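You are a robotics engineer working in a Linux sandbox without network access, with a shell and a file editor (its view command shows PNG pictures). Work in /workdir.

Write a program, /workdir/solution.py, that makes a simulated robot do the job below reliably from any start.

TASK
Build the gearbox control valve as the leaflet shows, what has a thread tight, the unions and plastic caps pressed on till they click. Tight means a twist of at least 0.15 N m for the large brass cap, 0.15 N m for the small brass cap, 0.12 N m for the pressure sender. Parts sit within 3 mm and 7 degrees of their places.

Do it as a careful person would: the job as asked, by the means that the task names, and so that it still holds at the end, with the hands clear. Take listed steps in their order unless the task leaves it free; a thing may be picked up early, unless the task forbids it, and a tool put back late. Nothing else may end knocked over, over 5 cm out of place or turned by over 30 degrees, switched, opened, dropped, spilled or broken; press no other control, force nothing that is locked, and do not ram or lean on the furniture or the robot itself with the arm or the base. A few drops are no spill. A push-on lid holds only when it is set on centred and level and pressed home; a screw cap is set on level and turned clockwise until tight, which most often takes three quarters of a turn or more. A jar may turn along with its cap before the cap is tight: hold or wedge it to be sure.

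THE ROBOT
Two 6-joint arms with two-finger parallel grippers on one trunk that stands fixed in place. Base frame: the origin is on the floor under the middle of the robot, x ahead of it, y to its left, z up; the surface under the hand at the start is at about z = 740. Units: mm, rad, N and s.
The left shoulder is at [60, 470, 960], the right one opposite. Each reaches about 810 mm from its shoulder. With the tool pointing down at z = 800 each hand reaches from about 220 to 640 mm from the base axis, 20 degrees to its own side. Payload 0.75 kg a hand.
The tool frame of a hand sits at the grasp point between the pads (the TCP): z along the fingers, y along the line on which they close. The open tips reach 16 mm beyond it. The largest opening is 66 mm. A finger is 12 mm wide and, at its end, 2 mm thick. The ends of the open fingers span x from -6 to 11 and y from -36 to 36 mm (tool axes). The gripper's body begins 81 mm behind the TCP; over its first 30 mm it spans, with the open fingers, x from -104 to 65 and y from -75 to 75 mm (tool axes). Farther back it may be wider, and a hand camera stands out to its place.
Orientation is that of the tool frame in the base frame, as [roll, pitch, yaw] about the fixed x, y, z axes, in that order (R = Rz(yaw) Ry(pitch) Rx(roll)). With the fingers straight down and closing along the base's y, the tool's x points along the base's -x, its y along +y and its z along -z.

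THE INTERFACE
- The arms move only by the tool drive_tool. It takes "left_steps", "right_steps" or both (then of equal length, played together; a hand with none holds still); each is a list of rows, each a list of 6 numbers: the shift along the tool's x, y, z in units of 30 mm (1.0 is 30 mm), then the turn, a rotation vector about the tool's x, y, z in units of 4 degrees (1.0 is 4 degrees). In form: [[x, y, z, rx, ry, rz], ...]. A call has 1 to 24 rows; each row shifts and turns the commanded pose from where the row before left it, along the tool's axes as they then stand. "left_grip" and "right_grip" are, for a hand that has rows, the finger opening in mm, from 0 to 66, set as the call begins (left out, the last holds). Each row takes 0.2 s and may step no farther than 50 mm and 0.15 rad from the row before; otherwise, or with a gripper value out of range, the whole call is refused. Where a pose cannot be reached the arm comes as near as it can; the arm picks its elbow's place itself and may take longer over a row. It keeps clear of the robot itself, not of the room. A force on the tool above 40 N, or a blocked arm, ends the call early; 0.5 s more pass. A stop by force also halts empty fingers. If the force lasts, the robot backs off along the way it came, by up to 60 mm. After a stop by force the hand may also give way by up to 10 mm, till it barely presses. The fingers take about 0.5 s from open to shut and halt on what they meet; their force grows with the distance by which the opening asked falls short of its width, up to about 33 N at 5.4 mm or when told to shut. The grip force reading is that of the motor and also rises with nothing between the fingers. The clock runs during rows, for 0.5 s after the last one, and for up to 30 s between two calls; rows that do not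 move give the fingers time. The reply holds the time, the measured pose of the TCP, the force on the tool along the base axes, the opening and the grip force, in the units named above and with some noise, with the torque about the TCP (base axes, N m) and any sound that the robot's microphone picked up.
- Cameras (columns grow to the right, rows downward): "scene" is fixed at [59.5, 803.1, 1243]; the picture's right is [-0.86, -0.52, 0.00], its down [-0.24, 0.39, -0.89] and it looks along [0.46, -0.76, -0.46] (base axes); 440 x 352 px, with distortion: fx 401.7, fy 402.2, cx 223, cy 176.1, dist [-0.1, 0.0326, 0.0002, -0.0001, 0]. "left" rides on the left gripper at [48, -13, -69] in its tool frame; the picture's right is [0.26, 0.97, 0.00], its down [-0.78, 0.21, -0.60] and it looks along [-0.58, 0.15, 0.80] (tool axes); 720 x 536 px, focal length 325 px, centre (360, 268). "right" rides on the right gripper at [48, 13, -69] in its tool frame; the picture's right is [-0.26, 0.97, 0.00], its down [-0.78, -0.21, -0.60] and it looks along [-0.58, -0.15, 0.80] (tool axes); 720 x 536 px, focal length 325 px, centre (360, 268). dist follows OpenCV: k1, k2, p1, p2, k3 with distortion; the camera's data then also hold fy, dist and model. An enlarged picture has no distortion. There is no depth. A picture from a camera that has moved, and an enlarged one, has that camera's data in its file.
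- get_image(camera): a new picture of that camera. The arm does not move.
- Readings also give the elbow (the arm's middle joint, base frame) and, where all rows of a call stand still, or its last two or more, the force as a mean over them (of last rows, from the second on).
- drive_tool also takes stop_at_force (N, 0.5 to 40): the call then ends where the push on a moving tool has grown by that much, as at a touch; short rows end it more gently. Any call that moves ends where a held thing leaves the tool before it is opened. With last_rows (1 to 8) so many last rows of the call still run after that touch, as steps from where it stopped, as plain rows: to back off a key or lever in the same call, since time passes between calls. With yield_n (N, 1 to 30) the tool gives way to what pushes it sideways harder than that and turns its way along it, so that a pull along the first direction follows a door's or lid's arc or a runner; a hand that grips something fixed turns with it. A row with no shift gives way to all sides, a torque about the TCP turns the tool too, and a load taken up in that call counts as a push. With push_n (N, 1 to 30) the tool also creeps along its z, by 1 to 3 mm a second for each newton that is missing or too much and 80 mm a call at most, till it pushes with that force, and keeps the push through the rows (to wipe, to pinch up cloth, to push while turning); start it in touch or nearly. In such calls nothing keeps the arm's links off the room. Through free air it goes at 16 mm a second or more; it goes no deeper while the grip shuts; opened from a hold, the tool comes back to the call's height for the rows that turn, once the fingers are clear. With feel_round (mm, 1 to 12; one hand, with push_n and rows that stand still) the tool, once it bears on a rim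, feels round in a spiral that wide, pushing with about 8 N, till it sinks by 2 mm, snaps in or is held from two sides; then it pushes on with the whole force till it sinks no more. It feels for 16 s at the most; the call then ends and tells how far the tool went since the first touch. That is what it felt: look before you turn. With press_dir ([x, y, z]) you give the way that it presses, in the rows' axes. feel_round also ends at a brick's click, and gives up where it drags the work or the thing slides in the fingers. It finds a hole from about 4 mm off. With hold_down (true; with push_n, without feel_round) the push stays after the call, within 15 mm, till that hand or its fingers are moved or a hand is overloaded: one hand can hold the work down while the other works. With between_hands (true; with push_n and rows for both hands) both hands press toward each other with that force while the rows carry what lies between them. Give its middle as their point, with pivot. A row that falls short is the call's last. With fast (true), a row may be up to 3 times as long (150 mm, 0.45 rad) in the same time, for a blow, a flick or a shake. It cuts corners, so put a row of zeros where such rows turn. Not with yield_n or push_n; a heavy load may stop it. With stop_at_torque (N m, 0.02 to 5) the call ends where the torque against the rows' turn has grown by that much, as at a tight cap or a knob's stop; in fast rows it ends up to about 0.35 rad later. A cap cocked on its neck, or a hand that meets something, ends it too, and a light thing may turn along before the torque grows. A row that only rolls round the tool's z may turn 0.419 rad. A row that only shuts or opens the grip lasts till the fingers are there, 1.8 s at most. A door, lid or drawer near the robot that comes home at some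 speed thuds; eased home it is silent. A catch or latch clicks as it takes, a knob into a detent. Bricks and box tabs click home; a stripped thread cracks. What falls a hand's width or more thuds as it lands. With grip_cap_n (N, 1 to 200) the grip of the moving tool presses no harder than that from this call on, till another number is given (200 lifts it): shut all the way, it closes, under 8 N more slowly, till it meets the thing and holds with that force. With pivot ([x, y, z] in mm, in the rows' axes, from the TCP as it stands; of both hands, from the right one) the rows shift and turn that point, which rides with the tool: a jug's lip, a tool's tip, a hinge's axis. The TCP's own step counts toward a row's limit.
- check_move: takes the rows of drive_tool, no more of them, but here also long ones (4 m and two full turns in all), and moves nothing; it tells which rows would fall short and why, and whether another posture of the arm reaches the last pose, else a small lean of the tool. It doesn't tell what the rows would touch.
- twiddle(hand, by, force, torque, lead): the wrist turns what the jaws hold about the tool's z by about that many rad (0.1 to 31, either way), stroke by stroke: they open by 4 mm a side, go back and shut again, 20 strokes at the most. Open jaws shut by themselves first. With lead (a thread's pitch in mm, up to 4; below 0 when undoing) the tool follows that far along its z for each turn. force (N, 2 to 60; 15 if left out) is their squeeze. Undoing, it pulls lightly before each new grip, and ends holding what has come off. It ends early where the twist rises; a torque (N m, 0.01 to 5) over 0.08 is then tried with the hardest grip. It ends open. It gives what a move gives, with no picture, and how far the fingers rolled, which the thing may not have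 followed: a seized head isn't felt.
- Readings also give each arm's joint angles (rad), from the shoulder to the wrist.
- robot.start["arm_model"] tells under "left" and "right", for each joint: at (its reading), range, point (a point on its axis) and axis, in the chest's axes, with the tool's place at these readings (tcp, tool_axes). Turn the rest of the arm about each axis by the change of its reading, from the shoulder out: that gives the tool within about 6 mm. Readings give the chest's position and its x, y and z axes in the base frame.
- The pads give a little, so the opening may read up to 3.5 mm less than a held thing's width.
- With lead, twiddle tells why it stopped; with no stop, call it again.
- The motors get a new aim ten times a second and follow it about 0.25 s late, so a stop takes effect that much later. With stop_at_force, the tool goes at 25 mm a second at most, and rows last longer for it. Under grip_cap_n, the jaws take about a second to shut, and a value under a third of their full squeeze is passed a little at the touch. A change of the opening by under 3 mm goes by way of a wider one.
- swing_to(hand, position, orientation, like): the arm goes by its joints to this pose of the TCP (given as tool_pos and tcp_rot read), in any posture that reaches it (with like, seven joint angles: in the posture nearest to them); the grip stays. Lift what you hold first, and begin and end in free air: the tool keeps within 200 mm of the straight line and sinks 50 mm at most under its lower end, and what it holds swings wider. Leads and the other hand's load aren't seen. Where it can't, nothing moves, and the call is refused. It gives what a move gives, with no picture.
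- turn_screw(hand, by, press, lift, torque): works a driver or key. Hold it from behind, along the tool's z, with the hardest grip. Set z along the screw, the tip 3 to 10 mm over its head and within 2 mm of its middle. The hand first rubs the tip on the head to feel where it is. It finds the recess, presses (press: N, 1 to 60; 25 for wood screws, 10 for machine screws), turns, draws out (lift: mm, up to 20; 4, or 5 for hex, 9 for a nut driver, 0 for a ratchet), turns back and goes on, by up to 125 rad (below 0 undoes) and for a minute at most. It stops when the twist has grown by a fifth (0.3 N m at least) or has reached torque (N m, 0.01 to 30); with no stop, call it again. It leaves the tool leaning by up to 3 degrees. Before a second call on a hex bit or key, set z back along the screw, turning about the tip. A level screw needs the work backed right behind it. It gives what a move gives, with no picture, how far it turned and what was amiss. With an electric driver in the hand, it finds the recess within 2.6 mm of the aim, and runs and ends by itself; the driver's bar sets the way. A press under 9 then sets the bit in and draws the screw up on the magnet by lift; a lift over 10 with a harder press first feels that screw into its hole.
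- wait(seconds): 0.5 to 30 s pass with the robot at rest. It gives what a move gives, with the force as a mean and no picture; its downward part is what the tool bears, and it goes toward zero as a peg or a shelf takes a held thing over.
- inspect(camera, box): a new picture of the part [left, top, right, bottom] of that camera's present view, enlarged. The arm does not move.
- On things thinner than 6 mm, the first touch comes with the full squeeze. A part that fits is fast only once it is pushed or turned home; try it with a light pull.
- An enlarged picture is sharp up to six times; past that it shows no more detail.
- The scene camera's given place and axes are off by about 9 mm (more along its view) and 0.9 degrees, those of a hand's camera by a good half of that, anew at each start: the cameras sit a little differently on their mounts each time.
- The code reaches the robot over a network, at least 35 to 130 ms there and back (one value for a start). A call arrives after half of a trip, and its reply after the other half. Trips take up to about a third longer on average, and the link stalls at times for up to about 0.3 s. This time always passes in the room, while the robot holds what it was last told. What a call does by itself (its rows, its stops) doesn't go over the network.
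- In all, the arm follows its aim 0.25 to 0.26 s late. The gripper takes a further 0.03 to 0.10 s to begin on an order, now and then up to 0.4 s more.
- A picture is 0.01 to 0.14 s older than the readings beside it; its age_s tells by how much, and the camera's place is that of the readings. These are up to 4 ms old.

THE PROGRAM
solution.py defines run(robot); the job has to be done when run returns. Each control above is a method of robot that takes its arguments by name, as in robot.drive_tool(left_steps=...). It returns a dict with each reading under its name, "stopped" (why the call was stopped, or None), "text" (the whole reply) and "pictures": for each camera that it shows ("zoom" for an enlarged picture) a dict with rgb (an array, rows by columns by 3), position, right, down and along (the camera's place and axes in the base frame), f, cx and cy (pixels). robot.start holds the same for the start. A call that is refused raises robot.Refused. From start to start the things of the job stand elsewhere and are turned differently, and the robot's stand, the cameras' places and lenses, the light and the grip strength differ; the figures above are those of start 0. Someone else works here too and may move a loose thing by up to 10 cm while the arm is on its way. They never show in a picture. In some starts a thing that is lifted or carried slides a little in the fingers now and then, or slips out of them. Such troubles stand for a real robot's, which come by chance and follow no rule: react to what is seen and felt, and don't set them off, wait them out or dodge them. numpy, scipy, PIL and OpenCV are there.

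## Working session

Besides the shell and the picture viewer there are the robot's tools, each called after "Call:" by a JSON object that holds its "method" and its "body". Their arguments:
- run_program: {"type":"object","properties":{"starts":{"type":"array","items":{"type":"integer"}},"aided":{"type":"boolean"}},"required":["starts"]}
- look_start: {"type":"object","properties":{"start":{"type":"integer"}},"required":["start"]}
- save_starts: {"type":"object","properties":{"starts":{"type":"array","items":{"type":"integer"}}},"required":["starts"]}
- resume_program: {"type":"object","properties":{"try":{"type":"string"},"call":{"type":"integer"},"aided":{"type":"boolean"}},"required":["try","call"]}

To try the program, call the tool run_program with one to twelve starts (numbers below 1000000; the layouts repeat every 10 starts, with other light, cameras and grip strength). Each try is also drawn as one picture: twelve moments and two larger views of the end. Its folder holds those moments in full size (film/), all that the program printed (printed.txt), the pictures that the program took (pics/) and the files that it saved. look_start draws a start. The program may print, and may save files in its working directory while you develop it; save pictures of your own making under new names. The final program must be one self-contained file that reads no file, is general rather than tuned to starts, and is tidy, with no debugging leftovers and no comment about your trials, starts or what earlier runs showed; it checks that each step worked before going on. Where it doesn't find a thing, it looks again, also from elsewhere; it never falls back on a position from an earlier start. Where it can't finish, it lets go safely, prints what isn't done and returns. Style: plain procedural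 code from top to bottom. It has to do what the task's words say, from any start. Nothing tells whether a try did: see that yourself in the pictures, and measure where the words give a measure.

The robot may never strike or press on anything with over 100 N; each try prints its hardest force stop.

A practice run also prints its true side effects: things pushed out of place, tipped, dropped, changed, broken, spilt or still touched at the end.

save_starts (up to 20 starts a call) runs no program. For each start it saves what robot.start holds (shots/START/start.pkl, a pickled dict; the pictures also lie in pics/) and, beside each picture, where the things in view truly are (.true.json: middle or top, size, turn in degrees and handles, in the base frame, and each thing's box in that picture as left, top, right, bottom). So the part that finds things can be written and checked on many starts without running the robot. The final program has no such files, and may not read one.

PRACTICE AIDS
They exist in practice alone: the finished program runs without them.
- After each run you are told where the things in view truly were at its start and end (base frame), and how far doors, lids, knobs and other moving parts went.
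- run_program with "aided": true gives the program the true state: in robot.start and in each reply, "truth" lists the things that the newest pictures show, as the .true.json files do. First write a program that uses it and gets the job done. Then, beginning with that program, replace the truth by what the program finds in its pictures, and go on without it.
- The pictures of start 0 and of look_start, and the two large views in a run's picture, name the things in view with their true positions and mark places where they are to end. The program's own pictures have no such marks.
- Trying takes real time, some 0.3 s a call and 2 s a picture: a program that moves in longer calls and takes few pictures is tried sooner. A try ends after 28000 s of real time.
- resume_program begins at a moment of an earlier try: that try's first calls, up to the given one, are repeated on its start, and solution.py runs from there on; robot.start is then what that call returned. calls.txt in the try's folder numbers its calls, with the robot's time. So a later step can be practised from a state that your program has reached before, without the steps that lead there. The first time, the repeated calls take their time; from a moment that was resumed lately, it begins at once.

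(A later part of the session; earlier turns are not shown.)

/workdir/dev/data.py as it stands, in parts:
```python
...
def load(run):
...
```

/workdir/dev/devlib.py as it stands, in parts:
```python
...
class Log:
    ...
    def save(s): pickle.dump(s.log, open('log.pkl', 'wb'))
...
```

```bash
cd /workdir; sed -n 1250,1839p solution.py
```

```text
    for lean in range(8, MOST_LEAN + 1, 2):
        takings = [(grip_strain(hand, name, source[0], yaw, lean) + crowding(name, grip_pose(name, source, leaning(yaw, lean))), yaw)
                   for yaw in grip_yaws(hand, name, source)]
        if name == "lever":
            turn = yaw_of(source[1].T @ target[1])
            plans += [(strain + grip_strain(hand, name, target[0], yaw + turn, lean), lean, yaw, yaw + turn) for strain, yaw in takings]
        else:
            yaws = bearing(hand, target[0]) + np.array([0, -10, 10, -20, 20, -30, 30])
            settings = [(grip_strain(hand, name, target[0], yaw, lean, sweep), yaw) for yaw in yaws]
            taking, setting = (min(choices, key=lambda choice: choice[0]) for choices in (takings, settings))
            plans.append((taking[0] + setting[0], lean, taking[1], setting[1]))
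        if min(plan[0] for plan in plans) == 0:
            break
    return min(plans, key=lambda plan: plan[:2])


def holds(hand, name, over_corners=False):
    width = PARTS[name]["grip"][1]
    return width - 4.5 < ARM[hand]["width"] < width * (1.16 if over_corners else 1) + 1.8


def find_in_hand(view, name):
    """Finds the part between the fingers, also if it has slid or tipped there. Returns its pose in the tool's frame."""
    hand = view["hand"]
    held, camera = ARM[hand]["held"], camera_mount(hand)
    tilt = 1e-4 if name == "ball" else 0.01
    shots = [(view, camera, lambda eye: part_edges(name, eye))]
    best = fit_edges(shots, held, [1, 1, 1, tilt, tilt, 0.05], (5, 3, 2))
    slides = np.mgrid[-8:8.1:0.8, 0:1, -6:14.1:0.8].reshape(3, -1).T
    guesses = []
    for tip in np.radians([0] if name == "ball" else np.arange(-24, 25, 4)):
        pose = PAD + rot_y(tip) @ (held[0] - PAD), rot_y(tip) @ held[1]
        scores = edge_scores(view, relative(camera, pose), part_edges(name, relative(pose, camera)[0]), slides @ pose[1])
        guesses.append((scores.max(), (pose[0] + slides[scores.argmax()], pose[1])))
    fits = [fit_edges(shots, pose, [1, 1, 1, 3 * tilt, 3 * tilt, 0.05], (5, 3, 2)) for _, pose in sorted(guesses, key=lambda guess: -guess[0])[:3]]
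    slid = max(fits, key=lambda fit: fit[2])
    if slid[2] > 1.15 * best[2] + 5:
        best = slid
    if not holds(hand, name) or best[1] < 0.25:
        raise Trouble(f"the {name} is not seen between the fingers")
    ARM[hand]["held"] = best[0]
    return best[0]


def clear_of_floor(name, tool, floor):
    return raised(tool, max(floor + 1.5 - hand_points(name, tool)[:, 2].min(), 0))


def grip_part(robot, hand, name, pose, floor, R):
    """Grips a part that rests about at a pose, on a floor of that height or sunk into it, with the tool turned as R."""
    make_room_for(robot, hand)
    width = PARTS[name]["grip"][1]
    travel(robot, hand, raised(grip_pose(name, pose, R), 35), CLEAR_Z, grip=width + (14 if has_fallen(pose) and not by_flats(name) else 18), rest=2)
    LOST[name] = pose[0]
    far = look(robot, hand)
    seen, share = locate(far, name, pose, floor)
    if share < 0.4:
        MISSED.append(pose[0])
        raise Trouble(f"the {name} is not where it was")
    if by_flats(name) or name == "lever" or has_fallen(pose):
        R = rot_z(rot_vector(seen[1] @ pose[1].T)[2]) @ R
    grip = clear_of_floor(name, grip_pose(name, seen, R), floor)
    move(robot, hand, raised(grip, 18), step=9)
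    move(robot, hand, raised(grip, 8), step=5)
    seen, share = fit_resting([far, look(robot, hand)], name, seen, floor, (5, 3, 2), 1.5)[:2]
    grip = clear_of_floor(name, grip_pose(name, seen, R), floor)
    lower(robot, hand, PAD, grip[0] + R @ PAD, beyond=-0.8)
    hold_still(robot, hand, 4, grip=0)
    if ARM[hand]["width"] < 3:
        MISSED.append(pose[0])
        raise Trouble(f"the fingers closed on no {name}")
    if not has_fallen(pose) and not holds(hand, name):
        raise Trouble(f"the fingers did not close well on the {name}")
    p, R = relative(true_pose(hand), seen)
    pinched = (p + PARTS[name]["grip"][0] * R[:, 2]) * [1, 0, 1]
    R = rot(np.cross(R[:, 2], R[:, 2] * [1, 0, 1])) @ R
    ARM[hand]["held"] = pinched - PARTS[name]["grip"][0] * R[:, 2], R


def take(robot, hand, name, pose, floor, R):
    """Grips a part and draws it clear of its floor."""
    grip_part(robot, hand, name, pose, floor, R)
    if not lift(robot, hand, ARM[hand]["held"][0], hidden_below(pose, floor) + 4):
        let_go(robot, hand, name)
        if np.linalg.norm((pose[0] - mount_pose(name)[0])[:2]) < 10:  # it is fast in its port
            ENTERED.setdefault(name, (sweep_of(name), []))
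            del LOST[name]
        else:
            MISSED.append(pose[0])
        raise Trouble(f"the {name} does not come up")
    del LOST[name]
    ENTERED.pop(name, None)


def upright_lean(axis):
    """The lean that brings an axis, given in the tool's frame, upright."""
    return np.degrees(np.arctan2(-axis[0], -axis[2]))


def holding_pose(held, foot, yaw):
    """The tool's pose that brings the held part upright with its foot at a place."""
    axis = held[1][:, 2]
    R = leaning(yaw, upright_lean(axis))
    R = rot(np.cross(R @ axis, UP)) @ R
    return foot - R @ held[0], R


def let_go(robot, hand, name):
    bear(robot, hand, ARM[hand]["held"][0], true_pose(hand), 0)
    hold_still(robot, hand, 3, grip=max(ARM[hand]["width"], PARTS[name]["grip"][1]) + 12)
    ARM[hand]["held"] = None


def set_down(robot, hand, name, foot, yaw, check=True):
    """Sets the held part on the table, if wanted after a look at how it sits in the fingers."""
    travel(robot, hand, holding_pose(ARM[hand]["held"], foot + 22 * UP, yaw), carrying_height(name), rest=2)
    held = find_in_hand(look(robot, hand), name) if check else ARM[hand]["held"]
    move(robot, hand, holding_pose(held, foot + 8 * UP, yaw), step=7)
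    lower(robot, hand, held[0], foot - 8 * UP)
    p, R = compose(true_pose(hand), held)
    PLACES[name] = (np.r_[p[:2], TABLE_Z], rot_z(np.radians(yaw_of(R)))), TABLE_Z
    let_go(robot, hand, name)
    move(robot, hand, raised(true_pose(hand), 24), step=6)


def tool_strain(hand, name, tool):
    return max(awkwardness(hand, *tool), awkwardness(hand, *raised(tool, 35)), 0) + crowding(name, tool)


def free_spots(hand, name):
    """All ways to set the held part on the bare table as (strain, foot, yaw), the easiest first."""
    ways = [(tool_strain(hand, name, holding_pose(ARM[hand]["held"], foot, bearing(hand, foot) + turn))
             + abs(turn) / 2000 + np.hypot(foot[0] - 340, foot[1] + 50) / 10000, foot, bearing(hand, foot) + turn)
            for foot in SPARE_SPOTS[floor_heights(SPARE_SPOTS, 45, 70) == TABLE_Z] for turn in range(-150, 151, 15)]
    return sorted(ways, key=lambda way: way[0])


def tumbling_grips(name, pose, floor, tilt):
    """All ways to grip a fallen part so that the wrist can bring its axis about to a tilt, the easiest first.
    Each is the strain, the hand, the tool's turn, and its lean at that tilt."""
    axis = pose[1][:, 2]
    if abs(axis[2]) > 0.99:
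        yaws, rolls = yaw_of(pose[1]) + np.arange(0, 360, 60 if by_flats(name) else 20), [0]
    else:
        yaws, rolls = np.degrees(np.arctan2(axis[1], axis[0])) + np.array([0, 180]), [0, -8, 8, -16, 16]
    ways = [(np.inf, None, None, None)]
    for yaw, roll, first in ((yaw, roll, lean) for yaw in yaws for roll in rolls for lean in range(LEANS[0], LEANS[1] + 1, 15)):
        R = rot(np.radians(roll) * axis) @ leaning(yaw, first)
        lean = upright_lean(R.T @ axis)
        lean -= np.sign(lean) * tilt
        last = np.clip(lean, *LEANS)
        if abs(lean - last) < 12:
            tool = clear_of_floor(name, grip_pose(name, pose, R), floor)
            bother = (abs(lean - last) + abs(roll)) / 100 + (abs(first - 10) + abs(last - 10)) / 2000
            ways += [(tool_strain(hand, name, tool) + bother, hand, R, last) for hand in HANDS]
    return sorted(ways, key=lambda way: way[0])


def tumble(robot, name, way, tilt):
    """Takes a fallen part and sets it on the table at a tilt; if not upright, then so that the next grip will be easy."""
    _, hand, R, lean = way
    pose, floor = PLACES[name]
    take(robot, hand, name, pose, floor, R)
    held, level = ARM[hand]["held"], leaning(0, lean).T
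    underside = ARM[hand]["held"] = middle_of(name, held) - level[:, 2] * middle_height(name, level[:, 2] @ held[1][:, 2]), level
    spots = free_spots(hand, name)[:100]
    if tilt:
        spots = [(strain + tumbling_grips(name, compose(holding_pose(underside, foot, yaw), held), TABLE_Z, 0)[0][0], foot, yaw)
                 for strain, foot, yaw in spots]
    strain, foot, yaw = min(spots, key=lambda spot: spot[0])
    set_down(robot, hand, name, foot, yaw, check=False)
    LOST[name] = foot


def stand_up(robot, name):
    """Stands a fallen part upright or, where the wrist can't do that at once, lays it so that it can."""
    upright, level = (tumbling_grips(name, *PLACES[name], tilt)[0] for tilt in (0, 90))
    if min(upright[0], level[0]) > 0.8:
        LOST[name] = PLACES[name][0][0]
        MISSED.append(LOST[name])
        raise Trouble(f"the {name} lies where it can't be gripped")
    if upright[0] < level[0] + 0.13:
        tumble(robot, name, upright, 0)
    else:
        tumble(robot, name, level, 90)


def bring_near(robot, name, target, sweep):
    """Stands a part on the table where the left hand can take it with the lean that its port calls for."""
    source, floor = whereabouts(name)
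    hand, plans = "right" if source[0][1] < 0 else "left", []
    for foot in TABLE_SPOTS:
        spot = foot, rot_z(np.radians(bearing("left", foot) - 90 * (name == "lever")))
        first, second = plan_grip(hand, name, source, spot), plan_grip("left", name, spot, target, sweep)
        plans.append((first[0] + second[0], second[1] + first[1] / 10, first, spot))
    _, _, (_, lean, taking, setting), spot = min(plans, key=lambda plan: plan[:2])
    if by_flats(name):
        setting = flat_yaws(spot, setting)[0]
    take(robot, hand, name, source, floor, leaning(taking, lean))
    set_down(robot, hand, name, spot[0], setting)


def fetch(robot, name, sweep):
    """Gets a part into the left hand, the only one that reaches all ports. Returns the yaw in which to mount it."""
    for _ in range(5):
        if name in LOST:
            search(robot, name)
        if not has_fallen(whereabouts(name)[0]):
            break
        stand_up(robot, name)
    else:
        raise Trouble(f"the {name} does not stay upright")
    target = mount_pose(name, max(MOUNTS[name][2], -10))
    source, floor = whereabouts(name)
    if source[0][1] < 0 and floor == TABLE_Z + BOARD_HEIGHT or plan_grip("left", name, source, target, sweep)[0] > 0.15:
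        bring_near(robot, name, target, sweep)
        source, floor = whereabouts(name)
    strain, lean, taking, setting = plan_grip("left", name, source, target, sweep)
    take(robot, "left", name, source, floor, leaning(taking, lean))
    return setting


def free_hand(robot, hand, name):
    """Sets down a part that the hand still holds or notes where it lost it, and parks the hand."""
    arm = ARM[hand]
    if arm["held"] is not None:
        hold_still(robot, hand, 3)
        if arm["width"] > 3 and lift(robot, hand, arm["held"][0], 10):
            try:
                set_down(robot, hand, name, *free_spots(hand, name)[0][1:])
            except Trouble:
                set_down(robot, hand, name, *free_spots(hand, name)[0][1:], check=False)
        LOST[name], arm["held"] = place_of(hand, PAD), None
    hold_still(robot, hand, 3, grip=arm["width"] + 12)
    park(robot, hand)


# ---------------------------------------------------------------- mounting

THREAD_TURN, THREAD_PITCH = 1440, 1.5  # degrees from the start of a thread to its seat; mm
APPROACH_SLOPE = 0.7  # coming down toward the shoulder, all joints keep sliding one way and the arm is at its most exact
FINGERTIP = np.array([7.55, 0.0, 16.0])  # the point of the shut fingers that presses on things
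TRIAL_OFFSETS = ((0, 0), (0, 0), (1.1, 0), (-1.1, 0), (0, -1.2), (0, 1.2), (2.2, 0), (1.1, -1.8), (1.1, 1.8))


def sweep_of(name):
    """How far the hand turns either way in a screwing stroke, in degrees. Only a round head may do with less than 30."""
    if MOUNTS[name][3] != "screw":
        return 0
    foot = mount_pose(name)[0]
    return 30 if by_flats(name) or grip_strain("left", name, foot, bearing("left", foot), MOST_LEAN - 4, 30) == 0 else 18


def way_in(name, held):
    """How far the fingers take a part into its port. They stay clear of the rim, and leave a catch to the fingertips."""
    _, meets, end, how = MOUNTS[name]
    clear = rim_height(name) + 3 - ((TIP_CORNERS - held[0]) @ held[1][:, 2]).min()
    return {"drop": meets - max(end, clear), "screw": 6 if by_flats(name) else 4, "click": 6.5, "set": meets - end + 1}[how]


def slide_in(robot, aim, yaw, way):
    """Presses the held part lightly into its port, giving way where the chamfer pushes it aside. Returns how deep it went."""
    held = ARM["left"]["held"]
    goal = aim - (way if way <= 6.5 else 4) * UP
    for _ in range(4):
        left = sink(robot, "left", held[0], holding_pose(held, goal, yaw), 4)
        foot = place_of("left", held[0])
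        depth, aside = aim[2] - foot[2], (foot - goal)[:2]
        if depth > way - 1.5:
            break
        if left < 0.7:
            goal = np.r_[foot[:2], aim[2] - way]
        elif depth > 0.5 and np.linalg.norm(aside) > 0.5:
            goal[:2] += 1.3 * aside
        else:
            break
    return depth


def turning(centre, start, angles):
    """The path that turns the left tool clockwise from a start pose about the upright axis through centre."""
    return [joints_for("left", centre + R @ (start[0] - centre), R @ start[1]) for R in (rot_z(-np.radians(angle)) for angle in angles)]


def twist(robot, centre, start, angles, force=0.0, **options):
    """Turns a gripped part, and goes on where a jolt of the thread has ended the move. Returns the twist felt."""
    for _ in range(3):
        reply = follow(robot, "left", turning(centre, start, angles), press=(start[1].T @ (centre - start[0]), force), rest=0, **options)
        if not reply["stopped"]:
            return ARM["left"]["torque"][2]
        done = yaw_of(start[1] @ true_pose("left")[1].T)
        angles = [angle for angle in angles[:-1] if angle > done] + [angles[-1]]
    raise Trouble(f"the hand was stopped while screwing: {reply['stopped']}")


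def thread_holds(robot):
    """Tries the gripped part with a light pull."""
    foot = ARM["left"]["held"][0]
    seat = place_of("left", foot)
    for pull in (2.5, 4.5, 6.5):
        bear(robot, "left", foot, true_pose("left"), -pull)
        if place_of("left", foot)[2] > seat[2] + 2.5:
            return False
        if ARM["left"]["force"][2] < -9:
            break
    bear(robot, "left", foot, true_pose("left"), 1)
    return True


def thread_takes(robot, name):
    """Gives the seated part a first turn. True if it then holds."""
    twist(robot, place_of("left", ARM["left"]["held"][0]), true_pose("left"), np.linspace(0, sweep_of(name), 6)[1:], 3)
    return thread_holds(robot)


def enter(robot, name, yaw):
    """Brings the held part into its port or over its stem, trying round it till it goes.
    Returns the place where the part met the port, and the tool's yaw."""
    _, meets, _, how = MOUNTS[name]
    first = meets + (10 if by_flats(name) else 0)  # a brass cap first has to pass over its spring
    axes = arm_axes("left", mount_pose(name)[0])
    slant = axes @ [APPROACH_SLOPE, 0, 1]
    planned = max(stretch("left", *holding_pose(ARM["left"]["held"], mount_pose(name, meets)[0], yaw)), FULL_REACH)
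    for attempt, (out, across) in enumerate(TRIAL_OFFSETS):
        above = holding_pose(ARM["left"]["held"], mount_pose(name, first)[0] + 16 * slant, yaw)
        travel(robot, "left", above, 0 if attempt else carrying_height(name), rest=2)
        view = look(robot, "left")
        held = find_in_hand(view, name)
        block = find_block(view, [(name, compose(true_pose("left"), held))])
        mouth, way = mount_pose(name, meets, block)[0], way_in(name, held)
        if name == "lever":
            yaw += yaw_of(held[1].T @ holding_pose(held, mouth, yaw)[1].T @ block[1])
        if stretch("left", *holding_pose(held, mouth, yaw)) > planned + 9:
            raise Trouble(f"the {name} has tipped so far in the fingers that its port is out of reach")
        aim = mouth + axes @ [out + 0.4, across, first - meets]
        move(robot, "left", holding_pose(held, aim + 8 * slant, yaw), step=5)
        lower(robot, "left", held[0], aim, APPROACH_SLOPE, beyond=0.5)
        depth = slide_in(robot, mouth + axes @ [out, across, 0], yaw, way)
        enough = {"drop": min(way - 1.5, 8), "screw": 2.5 if by_flats(name) else -3, "click": way - 1.5,
                  "set": way - 3 if name == "lever" else 11}[how]
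        if depth > enough and (how != "screw" or thread_takes(robot, name)):
            return mouth, yaw
        if not lift(robot, "left", held[0], first - meets + max(depth, 0) + 3):
            return mouth, yaw
    raise Trouble(f"the {name} does not go in")


def shut_and_turn(robot, name, centre, angle):
    """Shuts the fingers evenly on the part and turns it by an angle. Returns the pose it began in and the twist felt."""
    p, R = true_pose("left")
    start = p + R[:, 1] * (R[:, 1] @ (centre - p)), R
    felt = twist(robot, centre, start, np.r_[0, 0, np.linspace(0, angle, int(angle / 7.6) + 2)], grip=0)
    if not holds("left", name, True):
        raise Trouble(f"the {name} is not at its port")
    return start, felt


def is_tight(twists, hard):
    """Whether the twists felt in small steps show the hard stop at the seat, or stay high for longer than the way to it."""
    return twists[-1] > hard or len(twists) >= 8 and min(twists[-8:]) > hard / 2


def screw_in(robot, name, mouth, yaw):
    """Turns the part in stroke by stroke. A brass cap goes on in small steps till it is tight. The sender is turned by its
    round head till the fingers slip on it, and then tightened by its hexagon."""
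    held, sweep, width = ARM["left"]["held"], sweep_of(name), PARTS[name]["grip"][1]
    centre = np.r_[mouth[:2], place_of("left", held[0])[2]]
    ARM["left"]["held"] = None
    begun, loose = ENTERED[name]
    careful_from, firm = THREAD_TURN + (-60 if by_flats(name) else 200), []
    for turned in range(begun, max(begun, THREAD_TURN) + 300 if by_flats(name) else THREAD_TURN + 60, 2 * sweep):
        back = np.r_[[2 * sweep] * 2, np.linspace(2 * sweep, 0, sweep // 4 + 2)]
        follow(robot, "left", turning(centre, holding_pose(held, centre, yaw + sweep), back), rest=0, grip=width + 12)
        quick = np.clip(careful_from - turned, 0, 2 * sweep)
        ENTERED[name] = turned + 2 * sweep, loose
        start, felt = shut_and_turn(robot, name, centre, quick)
        if by_flats(name) and loose and felt - np.median(loose) > 0.25:
            careful_from = turned
        elif quick:
            loose.append(felt)
        for angle in np.arange(quick + 4, 2 * sweep + 1, 4):
            firm.append(twist(robot, centre, start, [angle]) - np.median(loose))
            if turned + angle > THREAD_TURN - 25 and is_tight(firm, 0.36):
                return open_fingers(robot, name)
        centre[2] -= THREAD_PITCH * 2 * sweep / 360 * (turned < THREAD_TURN)
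    if by_flats(name):
        raise Trouble(f"the {name} does not get tight")
    tighten_hexagon(robot, name, np.median(loose))


def open_fingers(robot, name):
    ARM["left"]["held"] = PAD, np.eye(3)
    let_go(robot, "left", name)


def look_down_on(robot, name):
    """Backs away from a part that was let go. Returns a picture of it and the block's pose in that."""
    move(robot, "left", raised(true_pose("left"), 28), step=7, rest=2)
    view = look(robot, "left")
    return view, find_block(view, [(name, mount_pose(name))] if stands_out(name) else [])


def hexagon_pose(view, name, block, height=0.0):
    """The pose of a part that stands by a height above its place, turned as the picture shows its hexagon."""
    foot, low = mount_pose(name, block=block)[0] + height * UP, PARTS[name]["hexagon"][1] - 0.5
    fits = [fit_edges(part_shots([view], name, low), (foot + 0.7 * UP, rot_z(angle)), [0.5, 0.5, 0.7, 0.003, 0.003, 0.1], (4, 3, 2))
            for angle in np.radians(np.arange(0, 60, 6))]
    return foot, max(fits, key=lambda fit: fit[2])[0][1]


def reach_down(robot, name, centre, yaws, opening, clearance):
    """Lets the open fingers down round a mounted part, in one of these yaws, till their tips are just above the block."""
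    grips = [clear_of_floor(name, (centre - R @ PAD, R), centre[2] + clearance)
             for lean in range(8, MOST_LEAN + 7, 2) for R in (leaning(yaw, lean) for yaw in yaws)]
    grip = min(grips, key=lambda tool: max(awkwardness("left", *tool) - 0.15, 0))
    travel(robot, "left", raised(grip, 34), grip=opening)
    move(robot, "left", raised(grip, 9), step=6)
    lower(robot, "left", PAD, grip[0] + grip[1] @ PAD, beyond=-0.3)


def tighten_hexagon(robot, name, loose):
    """Grips the sender's hexagon and turns it in small steps till it is tight."""
    firm = []
    for _ in range(8):
        open_fingers(robot, name)
        view, block = look_down_on(robot, name)
        pose = hexagon_pose(view, name, block)
        centre = np.r_[pose[0][:2], block[0][2]]
        reach_down(robot, name, centre, flat_yaws(pose, bearing("left", centre)), PARTS[name]["hexagon"][0] + 8, 1.5)
        start, _ = shut_and_turn(robot, name, centre, 0)
        for angle in range(3, 25, 3):
            firm.append(twist(robot, centre, start, [angle]) - loose)
            if is_tight(firm, 0.3):
                return open_fingers(robot, name)
    raise Trouble(f"the {name} does not get tight")


def bore_shows(view, name, block):
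    *middle, radius = PORTS[MOUNTS[name][0]]
    shots = [(view, camera_pose(view), lambda eye: circle(np.array(middle), radius, 40, 1))]
    return fit_edges(shots, block, [0.3, 0.3, 0.3, 0.001, 0.001, 0.001], (2, 2))[1] > 0.56


def height_above_seat(view, name, block):
    """How far a part stands above its place. One that ends deep in its bore counts as there if it doesn't stick out."""
    pose, sunk = mount_pose(name, block=block), rim_height(name) - MOUNTS[name][2]
    shifts = np.outer(np.arange(-2 if stands_out(name) else sunk + 5 - part_height(name), 60, 0.5), UP)
    scores = shift_scores(view, name, pose, sunk + 0.5 if stands_out(name) else part_height(name) - 8, shifts)
    if not stands_out(name) and (scores.max() < 0.4 or bore_shows(view, name, block)):
        return 0.0
    if scores.max() < 0.22:
        LOST[name] = pose[0]
        raise Trouble(f"the {name} is not seen at its port")
    return shifts[(scores * np.where(shifts[:, 2] < 4, 1.3, 1)).argmax(), 2]


def hover_over(robot, name, block, height):
    """Brings the shut fingertips just over a part that stands by a height above its place, and a little beyond its middle,
    since they come back toward the shoulder as the arm is loaded. Returns the middle of its top."""
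    top, R = mount_pose(name, MOUNTS[name][2] + part_height(name) + height, block)[0], true_pose("left")[1]
    over = top + arm_axes("left", top) @ [1.0, 0, 3.0]
    move(robot, "left", (over + 16 * UP - R @ FINGERTIP, R), step=9, grip=0)
    move(robot, "left", (over + 8 * UP - R @ FINGERTIP, R), step=4)
    lower(robot, "left", FINGERTIP, over)
    return top


def ease_down(robot, name, block, height):
    """Presses lightly on a part that has stuck on its way in. True if the fingertips came down to the rim of its port."""
    top, R, rim = hover_over(robot, name, block, height), true_pose("left")[1], block[0][2] + rim_height(name)
    aim = np.r_[top[:2], max(top[2] - height - 6, rim + 2)]
    reached = aim[2] + sink(robot, "left", FINGERTIP, (aim - R @ FINGERTIP, R), 4)
    lift(robot, "left", FINGERTIP, 4)
    return reached < rim + 3.5


def catches_hold(name):
    return clicks() >= sum(MOUNTS[other][3] == "click" for other in MOUNTED + [name])


def press_top(robot, name, block, height, force):
    """Presses straight down on a part, harder and harder up to a force, till all catches hold or one springs."""
    hover_over(robot, name, block, height)
    heard = len(SOUNDS)
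    push(robot, "left", FINGERTIP, np.arange(1, force), lambda: catches_hold(name) or "pop" in "".join(SOUNDS[heard:]))
    lift(robot, "left", FINGERTIP, 4)


def press_collar(robot, name, union, block, clearance):
    """Grips a union by its collar and presses it down till all catches hold."""
    centre, heard = mount_pose(union, 0, block)[0], len(SOUNDS)
    reach_down(robot, union, centre, [bearing("left", centre)], 32, clearance)
    hold_still(robot, "left", 4, grip=0)
    push(robot, "left", PAD, np.arange(1, 11), lambda: catches_hold(name))
    hold_still(robot, "left", 3, grip=32)
    move(robot, "left", raised(true_pose("left"), 34), step=7)


def click_home(robot, name, block, height):
    """Presses a part on till all catches so far hold. A union that has sprung under its dust cap has to be pressed by itself."""
    unions = [other for other in MOUNTED + [name] if other.endswith("union")]
    unions.sort(key=lambda union: MOUNTS[union][0] != MOUNTS[name][0])
    for attempt, clearance in enumerate((3.0, 4.0, 2.0, 3.5, 2.5)):
        if not catches_hold(name):
            press_top(robot, name, block, height - 1, 17 + 2 * attempt)
        for union in unions[:attempt + 1]:
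            if not catches_hold(name) and "pop" in "".join(SOUNDS):
                press_collar(robot, name, union, block, clearance)
    if not catches_hold(name):
        LOST[name] = mount_pose(name)[0]
        raise Trouble(f"the {name} does not click")


def put_in(robot, name):
    """Fetches a part and leaves it in its port, screwed tight if it has a thread."""
    mouth, yaw = enter(robot, name, fetch(robot, name, sweep_of(name)))
    ENTERED[name] = sweep_of(name), []
    if MOUNTS[name][3] == "screw":
        screw_in(robot, name, mouth, yaw)
    else:
        let_go(robot, "left", name)


def come_back(robot, name):
    """Returns to a part that was left in its port, and screws it on if it has a thread."""
    sweep, seat = sweep_of(name), mount_pose(name, max(MOUNTS[name][2], -10))
    _, lean, _, yaw = plan_grip("left", name, seat, seat, sweep)
    make_room_for(robot, "left")
    travel(robot, "left", raised(grip_pose(name, seat, leaning(yaw, lean)), 25), CLEAR_Z, grip=PARTS[name]["grip"][1] + 12)
    if MOUNTS[name][3] == "screw":
        view, block = look_down_on(robot, name)
        pose = hexagon_pose(view, name, block, height_above_seat(view, name, block))
        yaw = flat_yaws(pose, yaw - sweep)[0] if by_flats(name) else yaw - sweep
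        grip_part(robot, "left", name, pose, block[0][2] + rim_height(name), leaning(yaw, lean))
        if not thread_holds(robot):
            del ENTERED[name]
            raise Trouble(f"the thread of the {name} does not hold")
        del LOST[name]
        screw_in(robot, name, pose[0], yaw_of(true_pose("left")[1]) + 180 + sweep)


def see_home(robot, name):
    """Checks that a part sits where it should, and presses it home if it does not."""
    for _ in range(4):
        view, block = look_down_on(robot, name)
        height = height_above_seat(view, name, block)
        if MOUNTS[name][3] == "click" and height < 6 and not catches_hold(name):
            click_home(robot, name, block, height)
        elif height < 4 or ease_down(robot, name, block, height) and not stands_out(name):
            return
    LOST[name] = mount_pose(name)[0]
    raise Trouble(f"the {name} does not go home")


def mount(robot, name):
    """Mounts a part. After a mishap it goes on where it left off, or starts anew with the part."""
    MISSED.clear()
    for attempt in range(8):
        try:
            for hand in HANDS if attempt else []:
                free_hand(robot, hand, name)
            if "block" in LOST:
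                search_block(robot)
            if name in ENTERED and name not in LOST:
                come_back(robot, name)
            else:
                put_in(robot, name)
            see_home(robot, name)
            MOUNTED.append(name)
            return
        except Trouble as trouble:
            print(f"Mishap: {trouble}.")
    raise Trouble(f"the {name} could not be mounted")


def run(robot):
    begin_arms(robot.start)
    name = None
    try:
        survey(robot)
        for name in MOUNTS:
            mount(robot, name)
        print("The valve is built.")
    except Trouble as trouble:
        print(f"Gave up: {trouble}. Not mounted: {', '.join(part for part in MOUNTS if part not in MOUNTED)}.")
    for hand in HANDS:
        try:
            free_hand(robot, hand, name)
        except Trouble as trouble:
            print(f"The {hand} hand could not be parked: {trouble}.")
```

```bash
cd /workdir; sed -n 876,960p solution.py; ls; ls runs/027_start219/pics | head -10; ls runs/027_start219/pics | wc -l; ls runs/027_start219/film; cat runs/027_start219/pics/$(ls runs/027_start219/pics | grep json | sed -n 30p); for d in runs/027_*; do echo "== $d $(ls $d/pics | grep -c png) pics, $(tail -1 $d/calls.txt)"; cat $d/printed.txt; echo; done
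```

```text
        turn = rot_z(np.arctan2(sight[1], sight[0])) @ rot_y(np.arccos(sight[2] / distance))
        return points @ turn.T + 7 * UP, tangents @ turn.T, polarity
    edges = [circle(z * UP, radius, int(4 * radius) + 8) for radius, z in part["profile"]]
    azimuth, distance = np.arctan2(eye[1], eye[0]), max(np.hypot(eye[0], eye[1]), 1e-6)
    for (radius, low), (upper_radius, high) in zip(part["profile"], part["profile"][1:]):
        if radius == upper_radius and high - low > 2 and distance > radius:
            for side in (-1, 1):
                out = rot_z(azimuth + side * np.arccos(radius / distance))[:, 0] * radius
                edges.append(segment(out + low * UP, out + high * UP, int(high - low)))
    if "hexagon" in part and not round_only:
        flats, low, high = part["hexagon"]
        corners = [rot_z(k * np.pi / 3)[:, 0] * flats / np.sqrt(3) for k in range(7)]
        for corner, following in zip(corners, corners[1:]):
            edges += [segment(corner + z * UP, following + z * UP, 10) for z in (low, high - 0.5)]
            edges.append(segment(corner * 0.99 + (low + 1) * UP, corner * 0.99 + (high - 1) * UP, int(high - low)))
    if name == "lever" and not round_only:
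        edges += [segment((x, -14, LEVER_ARM[2]), (x, -LEVER_ARM[1], LEVER_ARM[2]), 30) for x in (-LEVER_ARM[0], LEVER_ARM[0])]
    edges = joined(edges)
    edges = some(edges, edges[0][:, 2] >= above)
    sight = eye - edges[0]
    sight /= np.linalg.norm(sight, axis=1)[:, None]
    rays = edges[0][:, None] + sight[:, None] * np.r_[0.8:8:0.8, 8:60:2.0][:, None]
    return some(edges, ~inside_part(part, rays).any(1))


def part_height(name):
    return PARTS[name]["profile"][-1][1]


def rings_of(name, hexagon_scale=0.5):
    """The radii and heights of a part's rims, its hexagon taken as round."""
    flats, *ends = PARTS[name].get("hexagon", [0])
    return np.array(sorted(PARTS[name]["profile"] + [(flats * hexagon_scale, z) for z in ends], key=lambda ring: ring[1]), float)


def middle_height(name, rise):
    """The height of the middle of a resting part's axis, of which rise is the upward share."""
    radii, heights = rings_of(name).T
    return np.max(radii * np.sqrt(max(1 - rise**2, 0)) - (heights - part_height(name) / 2) * rise)


def slot_pose(name):
    board, *place = PARTS[name]["slot"]
    return compose(fixture_pose(board), (np.array(place, float), np.eye(3)))


def covered(view, things):
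    """A copy of a view in which what lies behind these parts, given as (name, pose), is left out."""
    mask = np.zeros(view["hidden"].shape, np.uint8)
    for name, pose in things:
        rings = rings_of(name, 0.58)
        solids = [np.vstack([circle(z * UP, radius + 1, 16)[0] for radius, z in pair]) for pair in zip(rings, rings[1:])]
        if name == "lever":
            solids.append(np.array([(x, y, z) for x in (-9, 9) for y in (0, -LEVER_ARM[1]) for z in (0, LEVER_ARM[2])]))
        for points in solids:
            pixels, depth = project(view, relative(camera_pose(view), pose), points)
            if depth.min() > 5:
                cv2.fillConvexPoly(mask, cv2.convexHull(pixels.astype(np.int32)), 1)
    return {key: view[key] for key in view if key != "slopes"} | {"hidden": view["hidden"] | (mask > 0)}


# ---------------------------------------------------------------- where the parts are and where they go
# Heights are those of a part's foot above the block's top: where it meets its port, and where it ends.

MOUNTS = {  # port, meets, ends, how; in the leaflet's order
    "piston": ("large", 8, -36, "drop"), "ball": ("small", 10, -28, "drop"),
    "yellow spring": ("large", 8, -14, "drop"), "green spring": ("small", 8, -14, "drop"),
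    "large brass cap": ("large", 10, 0, "screw"), "small brass cap": ("small", 10, 0, "screw"),
    "pressure sender": ("sender", 0, -8, "screw"), "strainer": ("in", 0, -40, "drop"),
    "inlet union": ("in", 0, -10, "click"), "outlet union": ("out", 0, -10, "click"),
    "yellow dust cap": ("in", 24, 9, "click"), "blue dust cap": ("out", 24, 9, "click"),
    "spool": ("spool", 0, -32, "set"), "lever": ("spool", 29, 5, "set"), "black cap": ("spool", 29, 17, "click")}
MOUNTED = []
ENTERED = {}  # for a part that is in its port: how far it has been turned in, and the twists felt while it ran loose
PLACES = {}  # pose and floor height of the loose parts that are not in their slots
LOST = {}  # for a part that has to be looked for, the point near which it is expected
MISSED = []  # where the fingers have gone for the present part in vain
SEARCH_VIEWS = ((-18, 12, 240), (18, 22, 210))  # yaw off the arm's bearing, lean, distance of the camera


def mount_pose(name, height=None, block=None):
    port, _, end, _ = MOUNTS[name]
    place = np.array([*PORTS[port][:2], end if height is None else height], float)
    return compose(fixture_pose("block") if block is None else block, (place, np.eye(3)))

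__pycache__
build.sh
dev
m.png
m2.png
m_scene.png
mont.py
pics
runs
shots
solution.py
src
src_old1
src_old2
src_old3
src_old4
start0
tab.py
000_left.json
000_left.png
000_right.json
000_right.png
000_scene.json
000_scene.png
002_right.json
002_right.png
005_right.json
005_right.png
224
00_0s.png
01_54s.png
02_91s.png
03_157s.png
04_247s.png
05_386s.png
06_533s.png
07_733s.png
08_903s.png
09_1115s.png
10_1308s.png
11_1574s.png
{"position": [406.5, 344.2, 859.8], "right": [0.6582, 0.7422, -0.1261], "down": [0.4158, -0.2188, 0.8828], "along": [0.6277, -0.6334, -0.4526], "f": 325.2, "cx": 360.0, "cy": 268.0, "age_s": 0.099}== runs/027_start210 117 pics, 1021 1522.1 s drive_tool
Mishap: the right arm was stopped: stopped in row 8 (right hand): the held thing left the tool; the commanded pose is now the measured one.
The valve is built.

== runs/027_start211 113 pics, 974 1496.0 s drive_tool
The valve is built.

== runs/027_start212 130 pics, 1129 1767.4 s drive_tool
Mishap: the large brass cap is not where it was.
Mishap: the left arm was stopped: stopped in row 9 (left hand): the held thing left the tool; the commanded pose is now the measured one.
The valve is built.

== runs/027_start213 120 pics, 1058 1552.4 s drive_tool
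Mishap: the piston is not where it was.
The valve is built.

== runs/027_start214 115 pics, 1024 1559.2 s drive_tool
Mishap: the small brass cap is not where it was.
The valve is built.

== runs/027_start215 115 pics, 1063 1570.3 s drive_tool
The valve is built.

== runs/027_start216 113 pics, 1004 1516.8 s drive_tool
The valve is built.

== runs/027_start217 124 pics, 1073 1677.9 s drive_tool
Mishap: the left arm was stopped: stopped in row 10 (left hand): the held thing left the tool; the commanded pose is now the measured one.
The valve is built.

== runs/027_start218 120 pics, 1084 1680.7 s drive_tool
Mishap: the spool has tipped so far in the fingers that its port is out of reach.
The valve is built.

== runs/027_start219 112 pics, 1000 1573.6 s drive_tool
The valve is built.

== runs/027_start227 113 pics, 1015 1535.2 s drive_tool
The valve is built.

== runs/027_start228 132 pics, 1191 1827.1 s drive_tool
Mishap: the large brass cap is not where it was.
Mishap: the left arm was stopped: stopped in row 10 (left hand): the held thing left the tool; the commanded pose is now the measured one.
The valve is built.
```

```bash
cd /workdir; cat > /tmp/sheet.py <<'E'
import sys, glob, json, numpy as np
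from PIL import Image, ImageDraw
d=sys.argv[1]; lo,hi=int(sys.argv[2]),int(sys.argv[3])
fs=sorted(glob.glob(d+'/pics/*.png'), key=lambda f:int(f.split('/')[-1].split('_')[0]))[lo:hi]
W,H=240,179; C=8
im=Image.new('RGB',(W*C,H*((len(fs)+C-1)//C)))
for k,f in enumerate(fs):
    t=Image.open(f).convert('RGB').resize((W,H))
    ImageDraw.Draw(t).text((2,2),f"{lo+k} {f.split('/')[-1]}",fill=(255,255,0))
    im.paste(t,(W*(k%C),H*(k//C)))
im.save('/tmp/sheet.png')
E
python3 /tmp/sheet.py runs/027_start219 24 80; ls shots | head -30; ls shots/9 shots/9/pics 2>/dev/null
```

```text
0
1
10
11
12
13
14
15
16
17
18
19
2
3
4
5
6
7
8
9
shots/9:
pics
start.pkl

shots/9/pics:
000_left.json
000_left.png
000_left.true.json
000_right.json
000_right.png
000_right.true.json
000_scene.json
000_scene.png
000_scene.true.json
```

View /tmp/sheet.png

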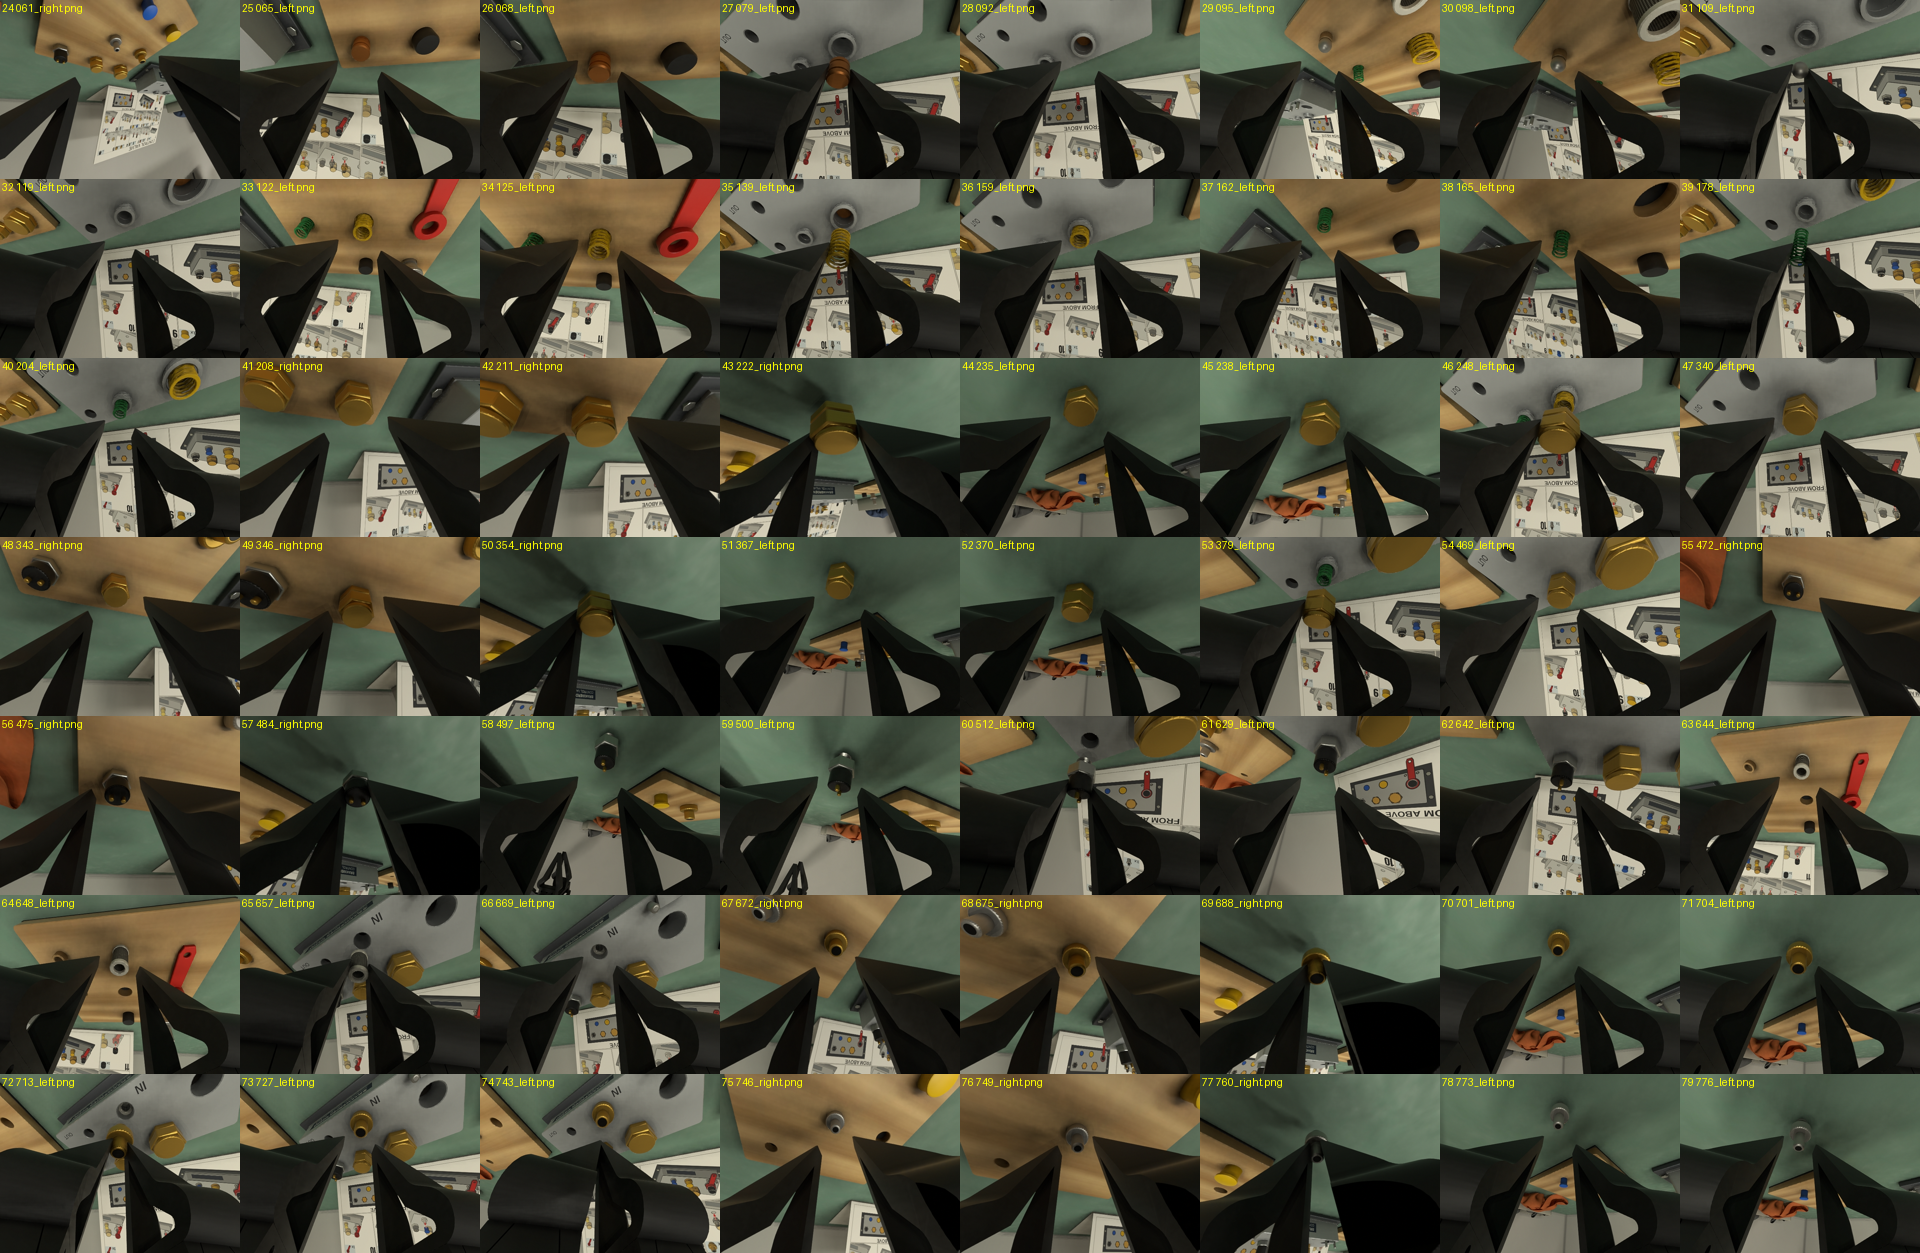

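```bash
cd /workdir; cat > /tmp/hidden.py <<'E'
import sys, glob, json, numpy as np
from PIL import Image, ImageDraw
import os
t=json.load(open('shots/9/pics/000_scene.true.json'))
if len(sys.argv)==1:
    print(json.dumps(t)[:1500]); sys.exit()
E
python3 /tmp/hidden.py
```

```text
{"time_s": 0.0, "things": [{"name": "valve block", "centre": [568.0, 115.0, 774.0], "size": [220.0, 110.0, 69.0], "yaw": -80.0, "tilt": 0, "foot_top_z": [740.0, 809.0], "box": [201, 152, 288, 233]}, {"name": "selector spool", "centre": [580.0, 434.0, 774.0], "size": [30.0, 29.0, 61.0], "yaw": -85.0, "tilt": 0, "foot_top_z": [744.0, 805.0], "box": [144, 106, 156, 123]}, {"name": "red selector lever", "centre": [487.0, 425.0, 764.0], "size": [28.0, 82.0, 12.0], "yaw": -85.0, "tilt": 0, "foot_top_z": [758.0, 770.0], "box": [113, 128, 139, 152]}, {"name": "bronze piston", "centre": [592.0, 302.0, 769.0], "size": [20.0, 20.0, 22.0], "yaw": -85.0, "tilt": 0, "foot_top_z": [758.0, 780.0], "box": [184, 135, 193, 146]}, {"name": "steel ball", "centre": [461.0, 290.0, 772.0], "size": [14.0, 14.0, 14.0], "yaw": -85.0, "tilt": 0, "foot_top_z": [765.0, 779.0], "box": [150, 170, 155, 176]}, {"name": "yellow spring", "centre": [520.0, 362.0, 761.0], "size": [19.0, 19.0, 34.0], "yaw": -85.0, "tilt": 0, "foot_top_z": [744.0, 778.0], "box": [147, 139, 156, 150]}, {"name": "green spring", "centre": [527.0, 296.0, 761.0], "size": [14.0, 14.0, 34.0], "yaw": -85.0, "tilt": 0, "foot_top_z": [744.0, 778.0], "box": [168, 152, 174, 162]}, {"name": "oil strainer", "centre": [455.0, 356.0, 772.0], "size": [17.0, 17.0, 29.0], "yaw": -85.0, "tilt": 0, "foot_top_z": [758.0, 787.0], "box": [129, 153, 138, 166]}, {"name": "large brass cap", "centre": [577.0, -81.0, 770.0], "size": [37.0, 32.0, 25.0], "yaw": 
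```

```bash
cd /workdir; cat > /tmp/hidden.py <<'E'
import sys, glob, json, numpy as np
from PIL import Image, ImageDraw
PORTS={"spool":(-70,-12,0),"in":(0,-25,0),"out":(52,-25,0),"sender":(76,22,0),"large":(-26,22,8),"small":(28,23,8)}
rows=[]
for d in sorted(glob.glob('runs/027_start*')):
    s=int(d.split('start')[1])
    b=[t for t in json.load(open(f'shots/{s%10}/pics/000_scene.true.json'))['things'] if t['name']=='valve block'][0]
    a=np.radians(b['yaw']); R=np.array([[np.cos(a),-np.sin(a),0],[np.sin(a),np.cos(a),0],[0,0,1]]); c=np.array([*b['centre'][:2],795.])
    fs=sorted(glob.glob(d+'/pics/*_left.png'), key=lambda f:int(f.split('/')[-1].split('_')[0]))
    seq=[]
    for f in fs:
        n=int(f.split('/')[-1].split('_')[0])
        if n<70: continue
        j=json.load(open(f[:-3]+'json')); p=np.array(j['position']); A=np.array([j['right'],j['down'],j['along']])
        tcp=p+A.T@np.array([[0.26,0.97,0],[-0.78,0.21,-0.6],[-0.58,0.15,0.8]])@np.array([-48,13,69+11.])
        loc=R.T@(tcp-c)
        if abs(loc[0])<110 and -60<loc[1]<70: seq.append((n,f,loc))
    # the first eight pictures over the block, then the first two over the IN side
    first=seq[:8]
    front=[x for x in seq[8:] if x[2][1]<5 and abs(x[2][0])<35][:3]
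    rows.append((s,first+front))
W=170
for part in (0,1):
    im=Image.new('RGB',(W*11,W*6))
    for r,(s,items) in enumerate(rows[6*part:6*part+6]):
        for k,(n,f,loc) in enumerate(items):
            t=Image.open(f).convert('RGB').crop((245,40,485,280)).resize((W,W),Image.LANCZOS)
            t=t.point(lambda v:int(255*(v/255)**0.75))
            ImageDraw.Draw(t).text((2,2),f"{s} #{n}",fill=(255,0,0))
            im.paste(t,(W*k,W*r))
    im.save(f'/tmp/hid{part}.png')
E
python3 /tmp/hidden.py
```

```text
(no output)
```

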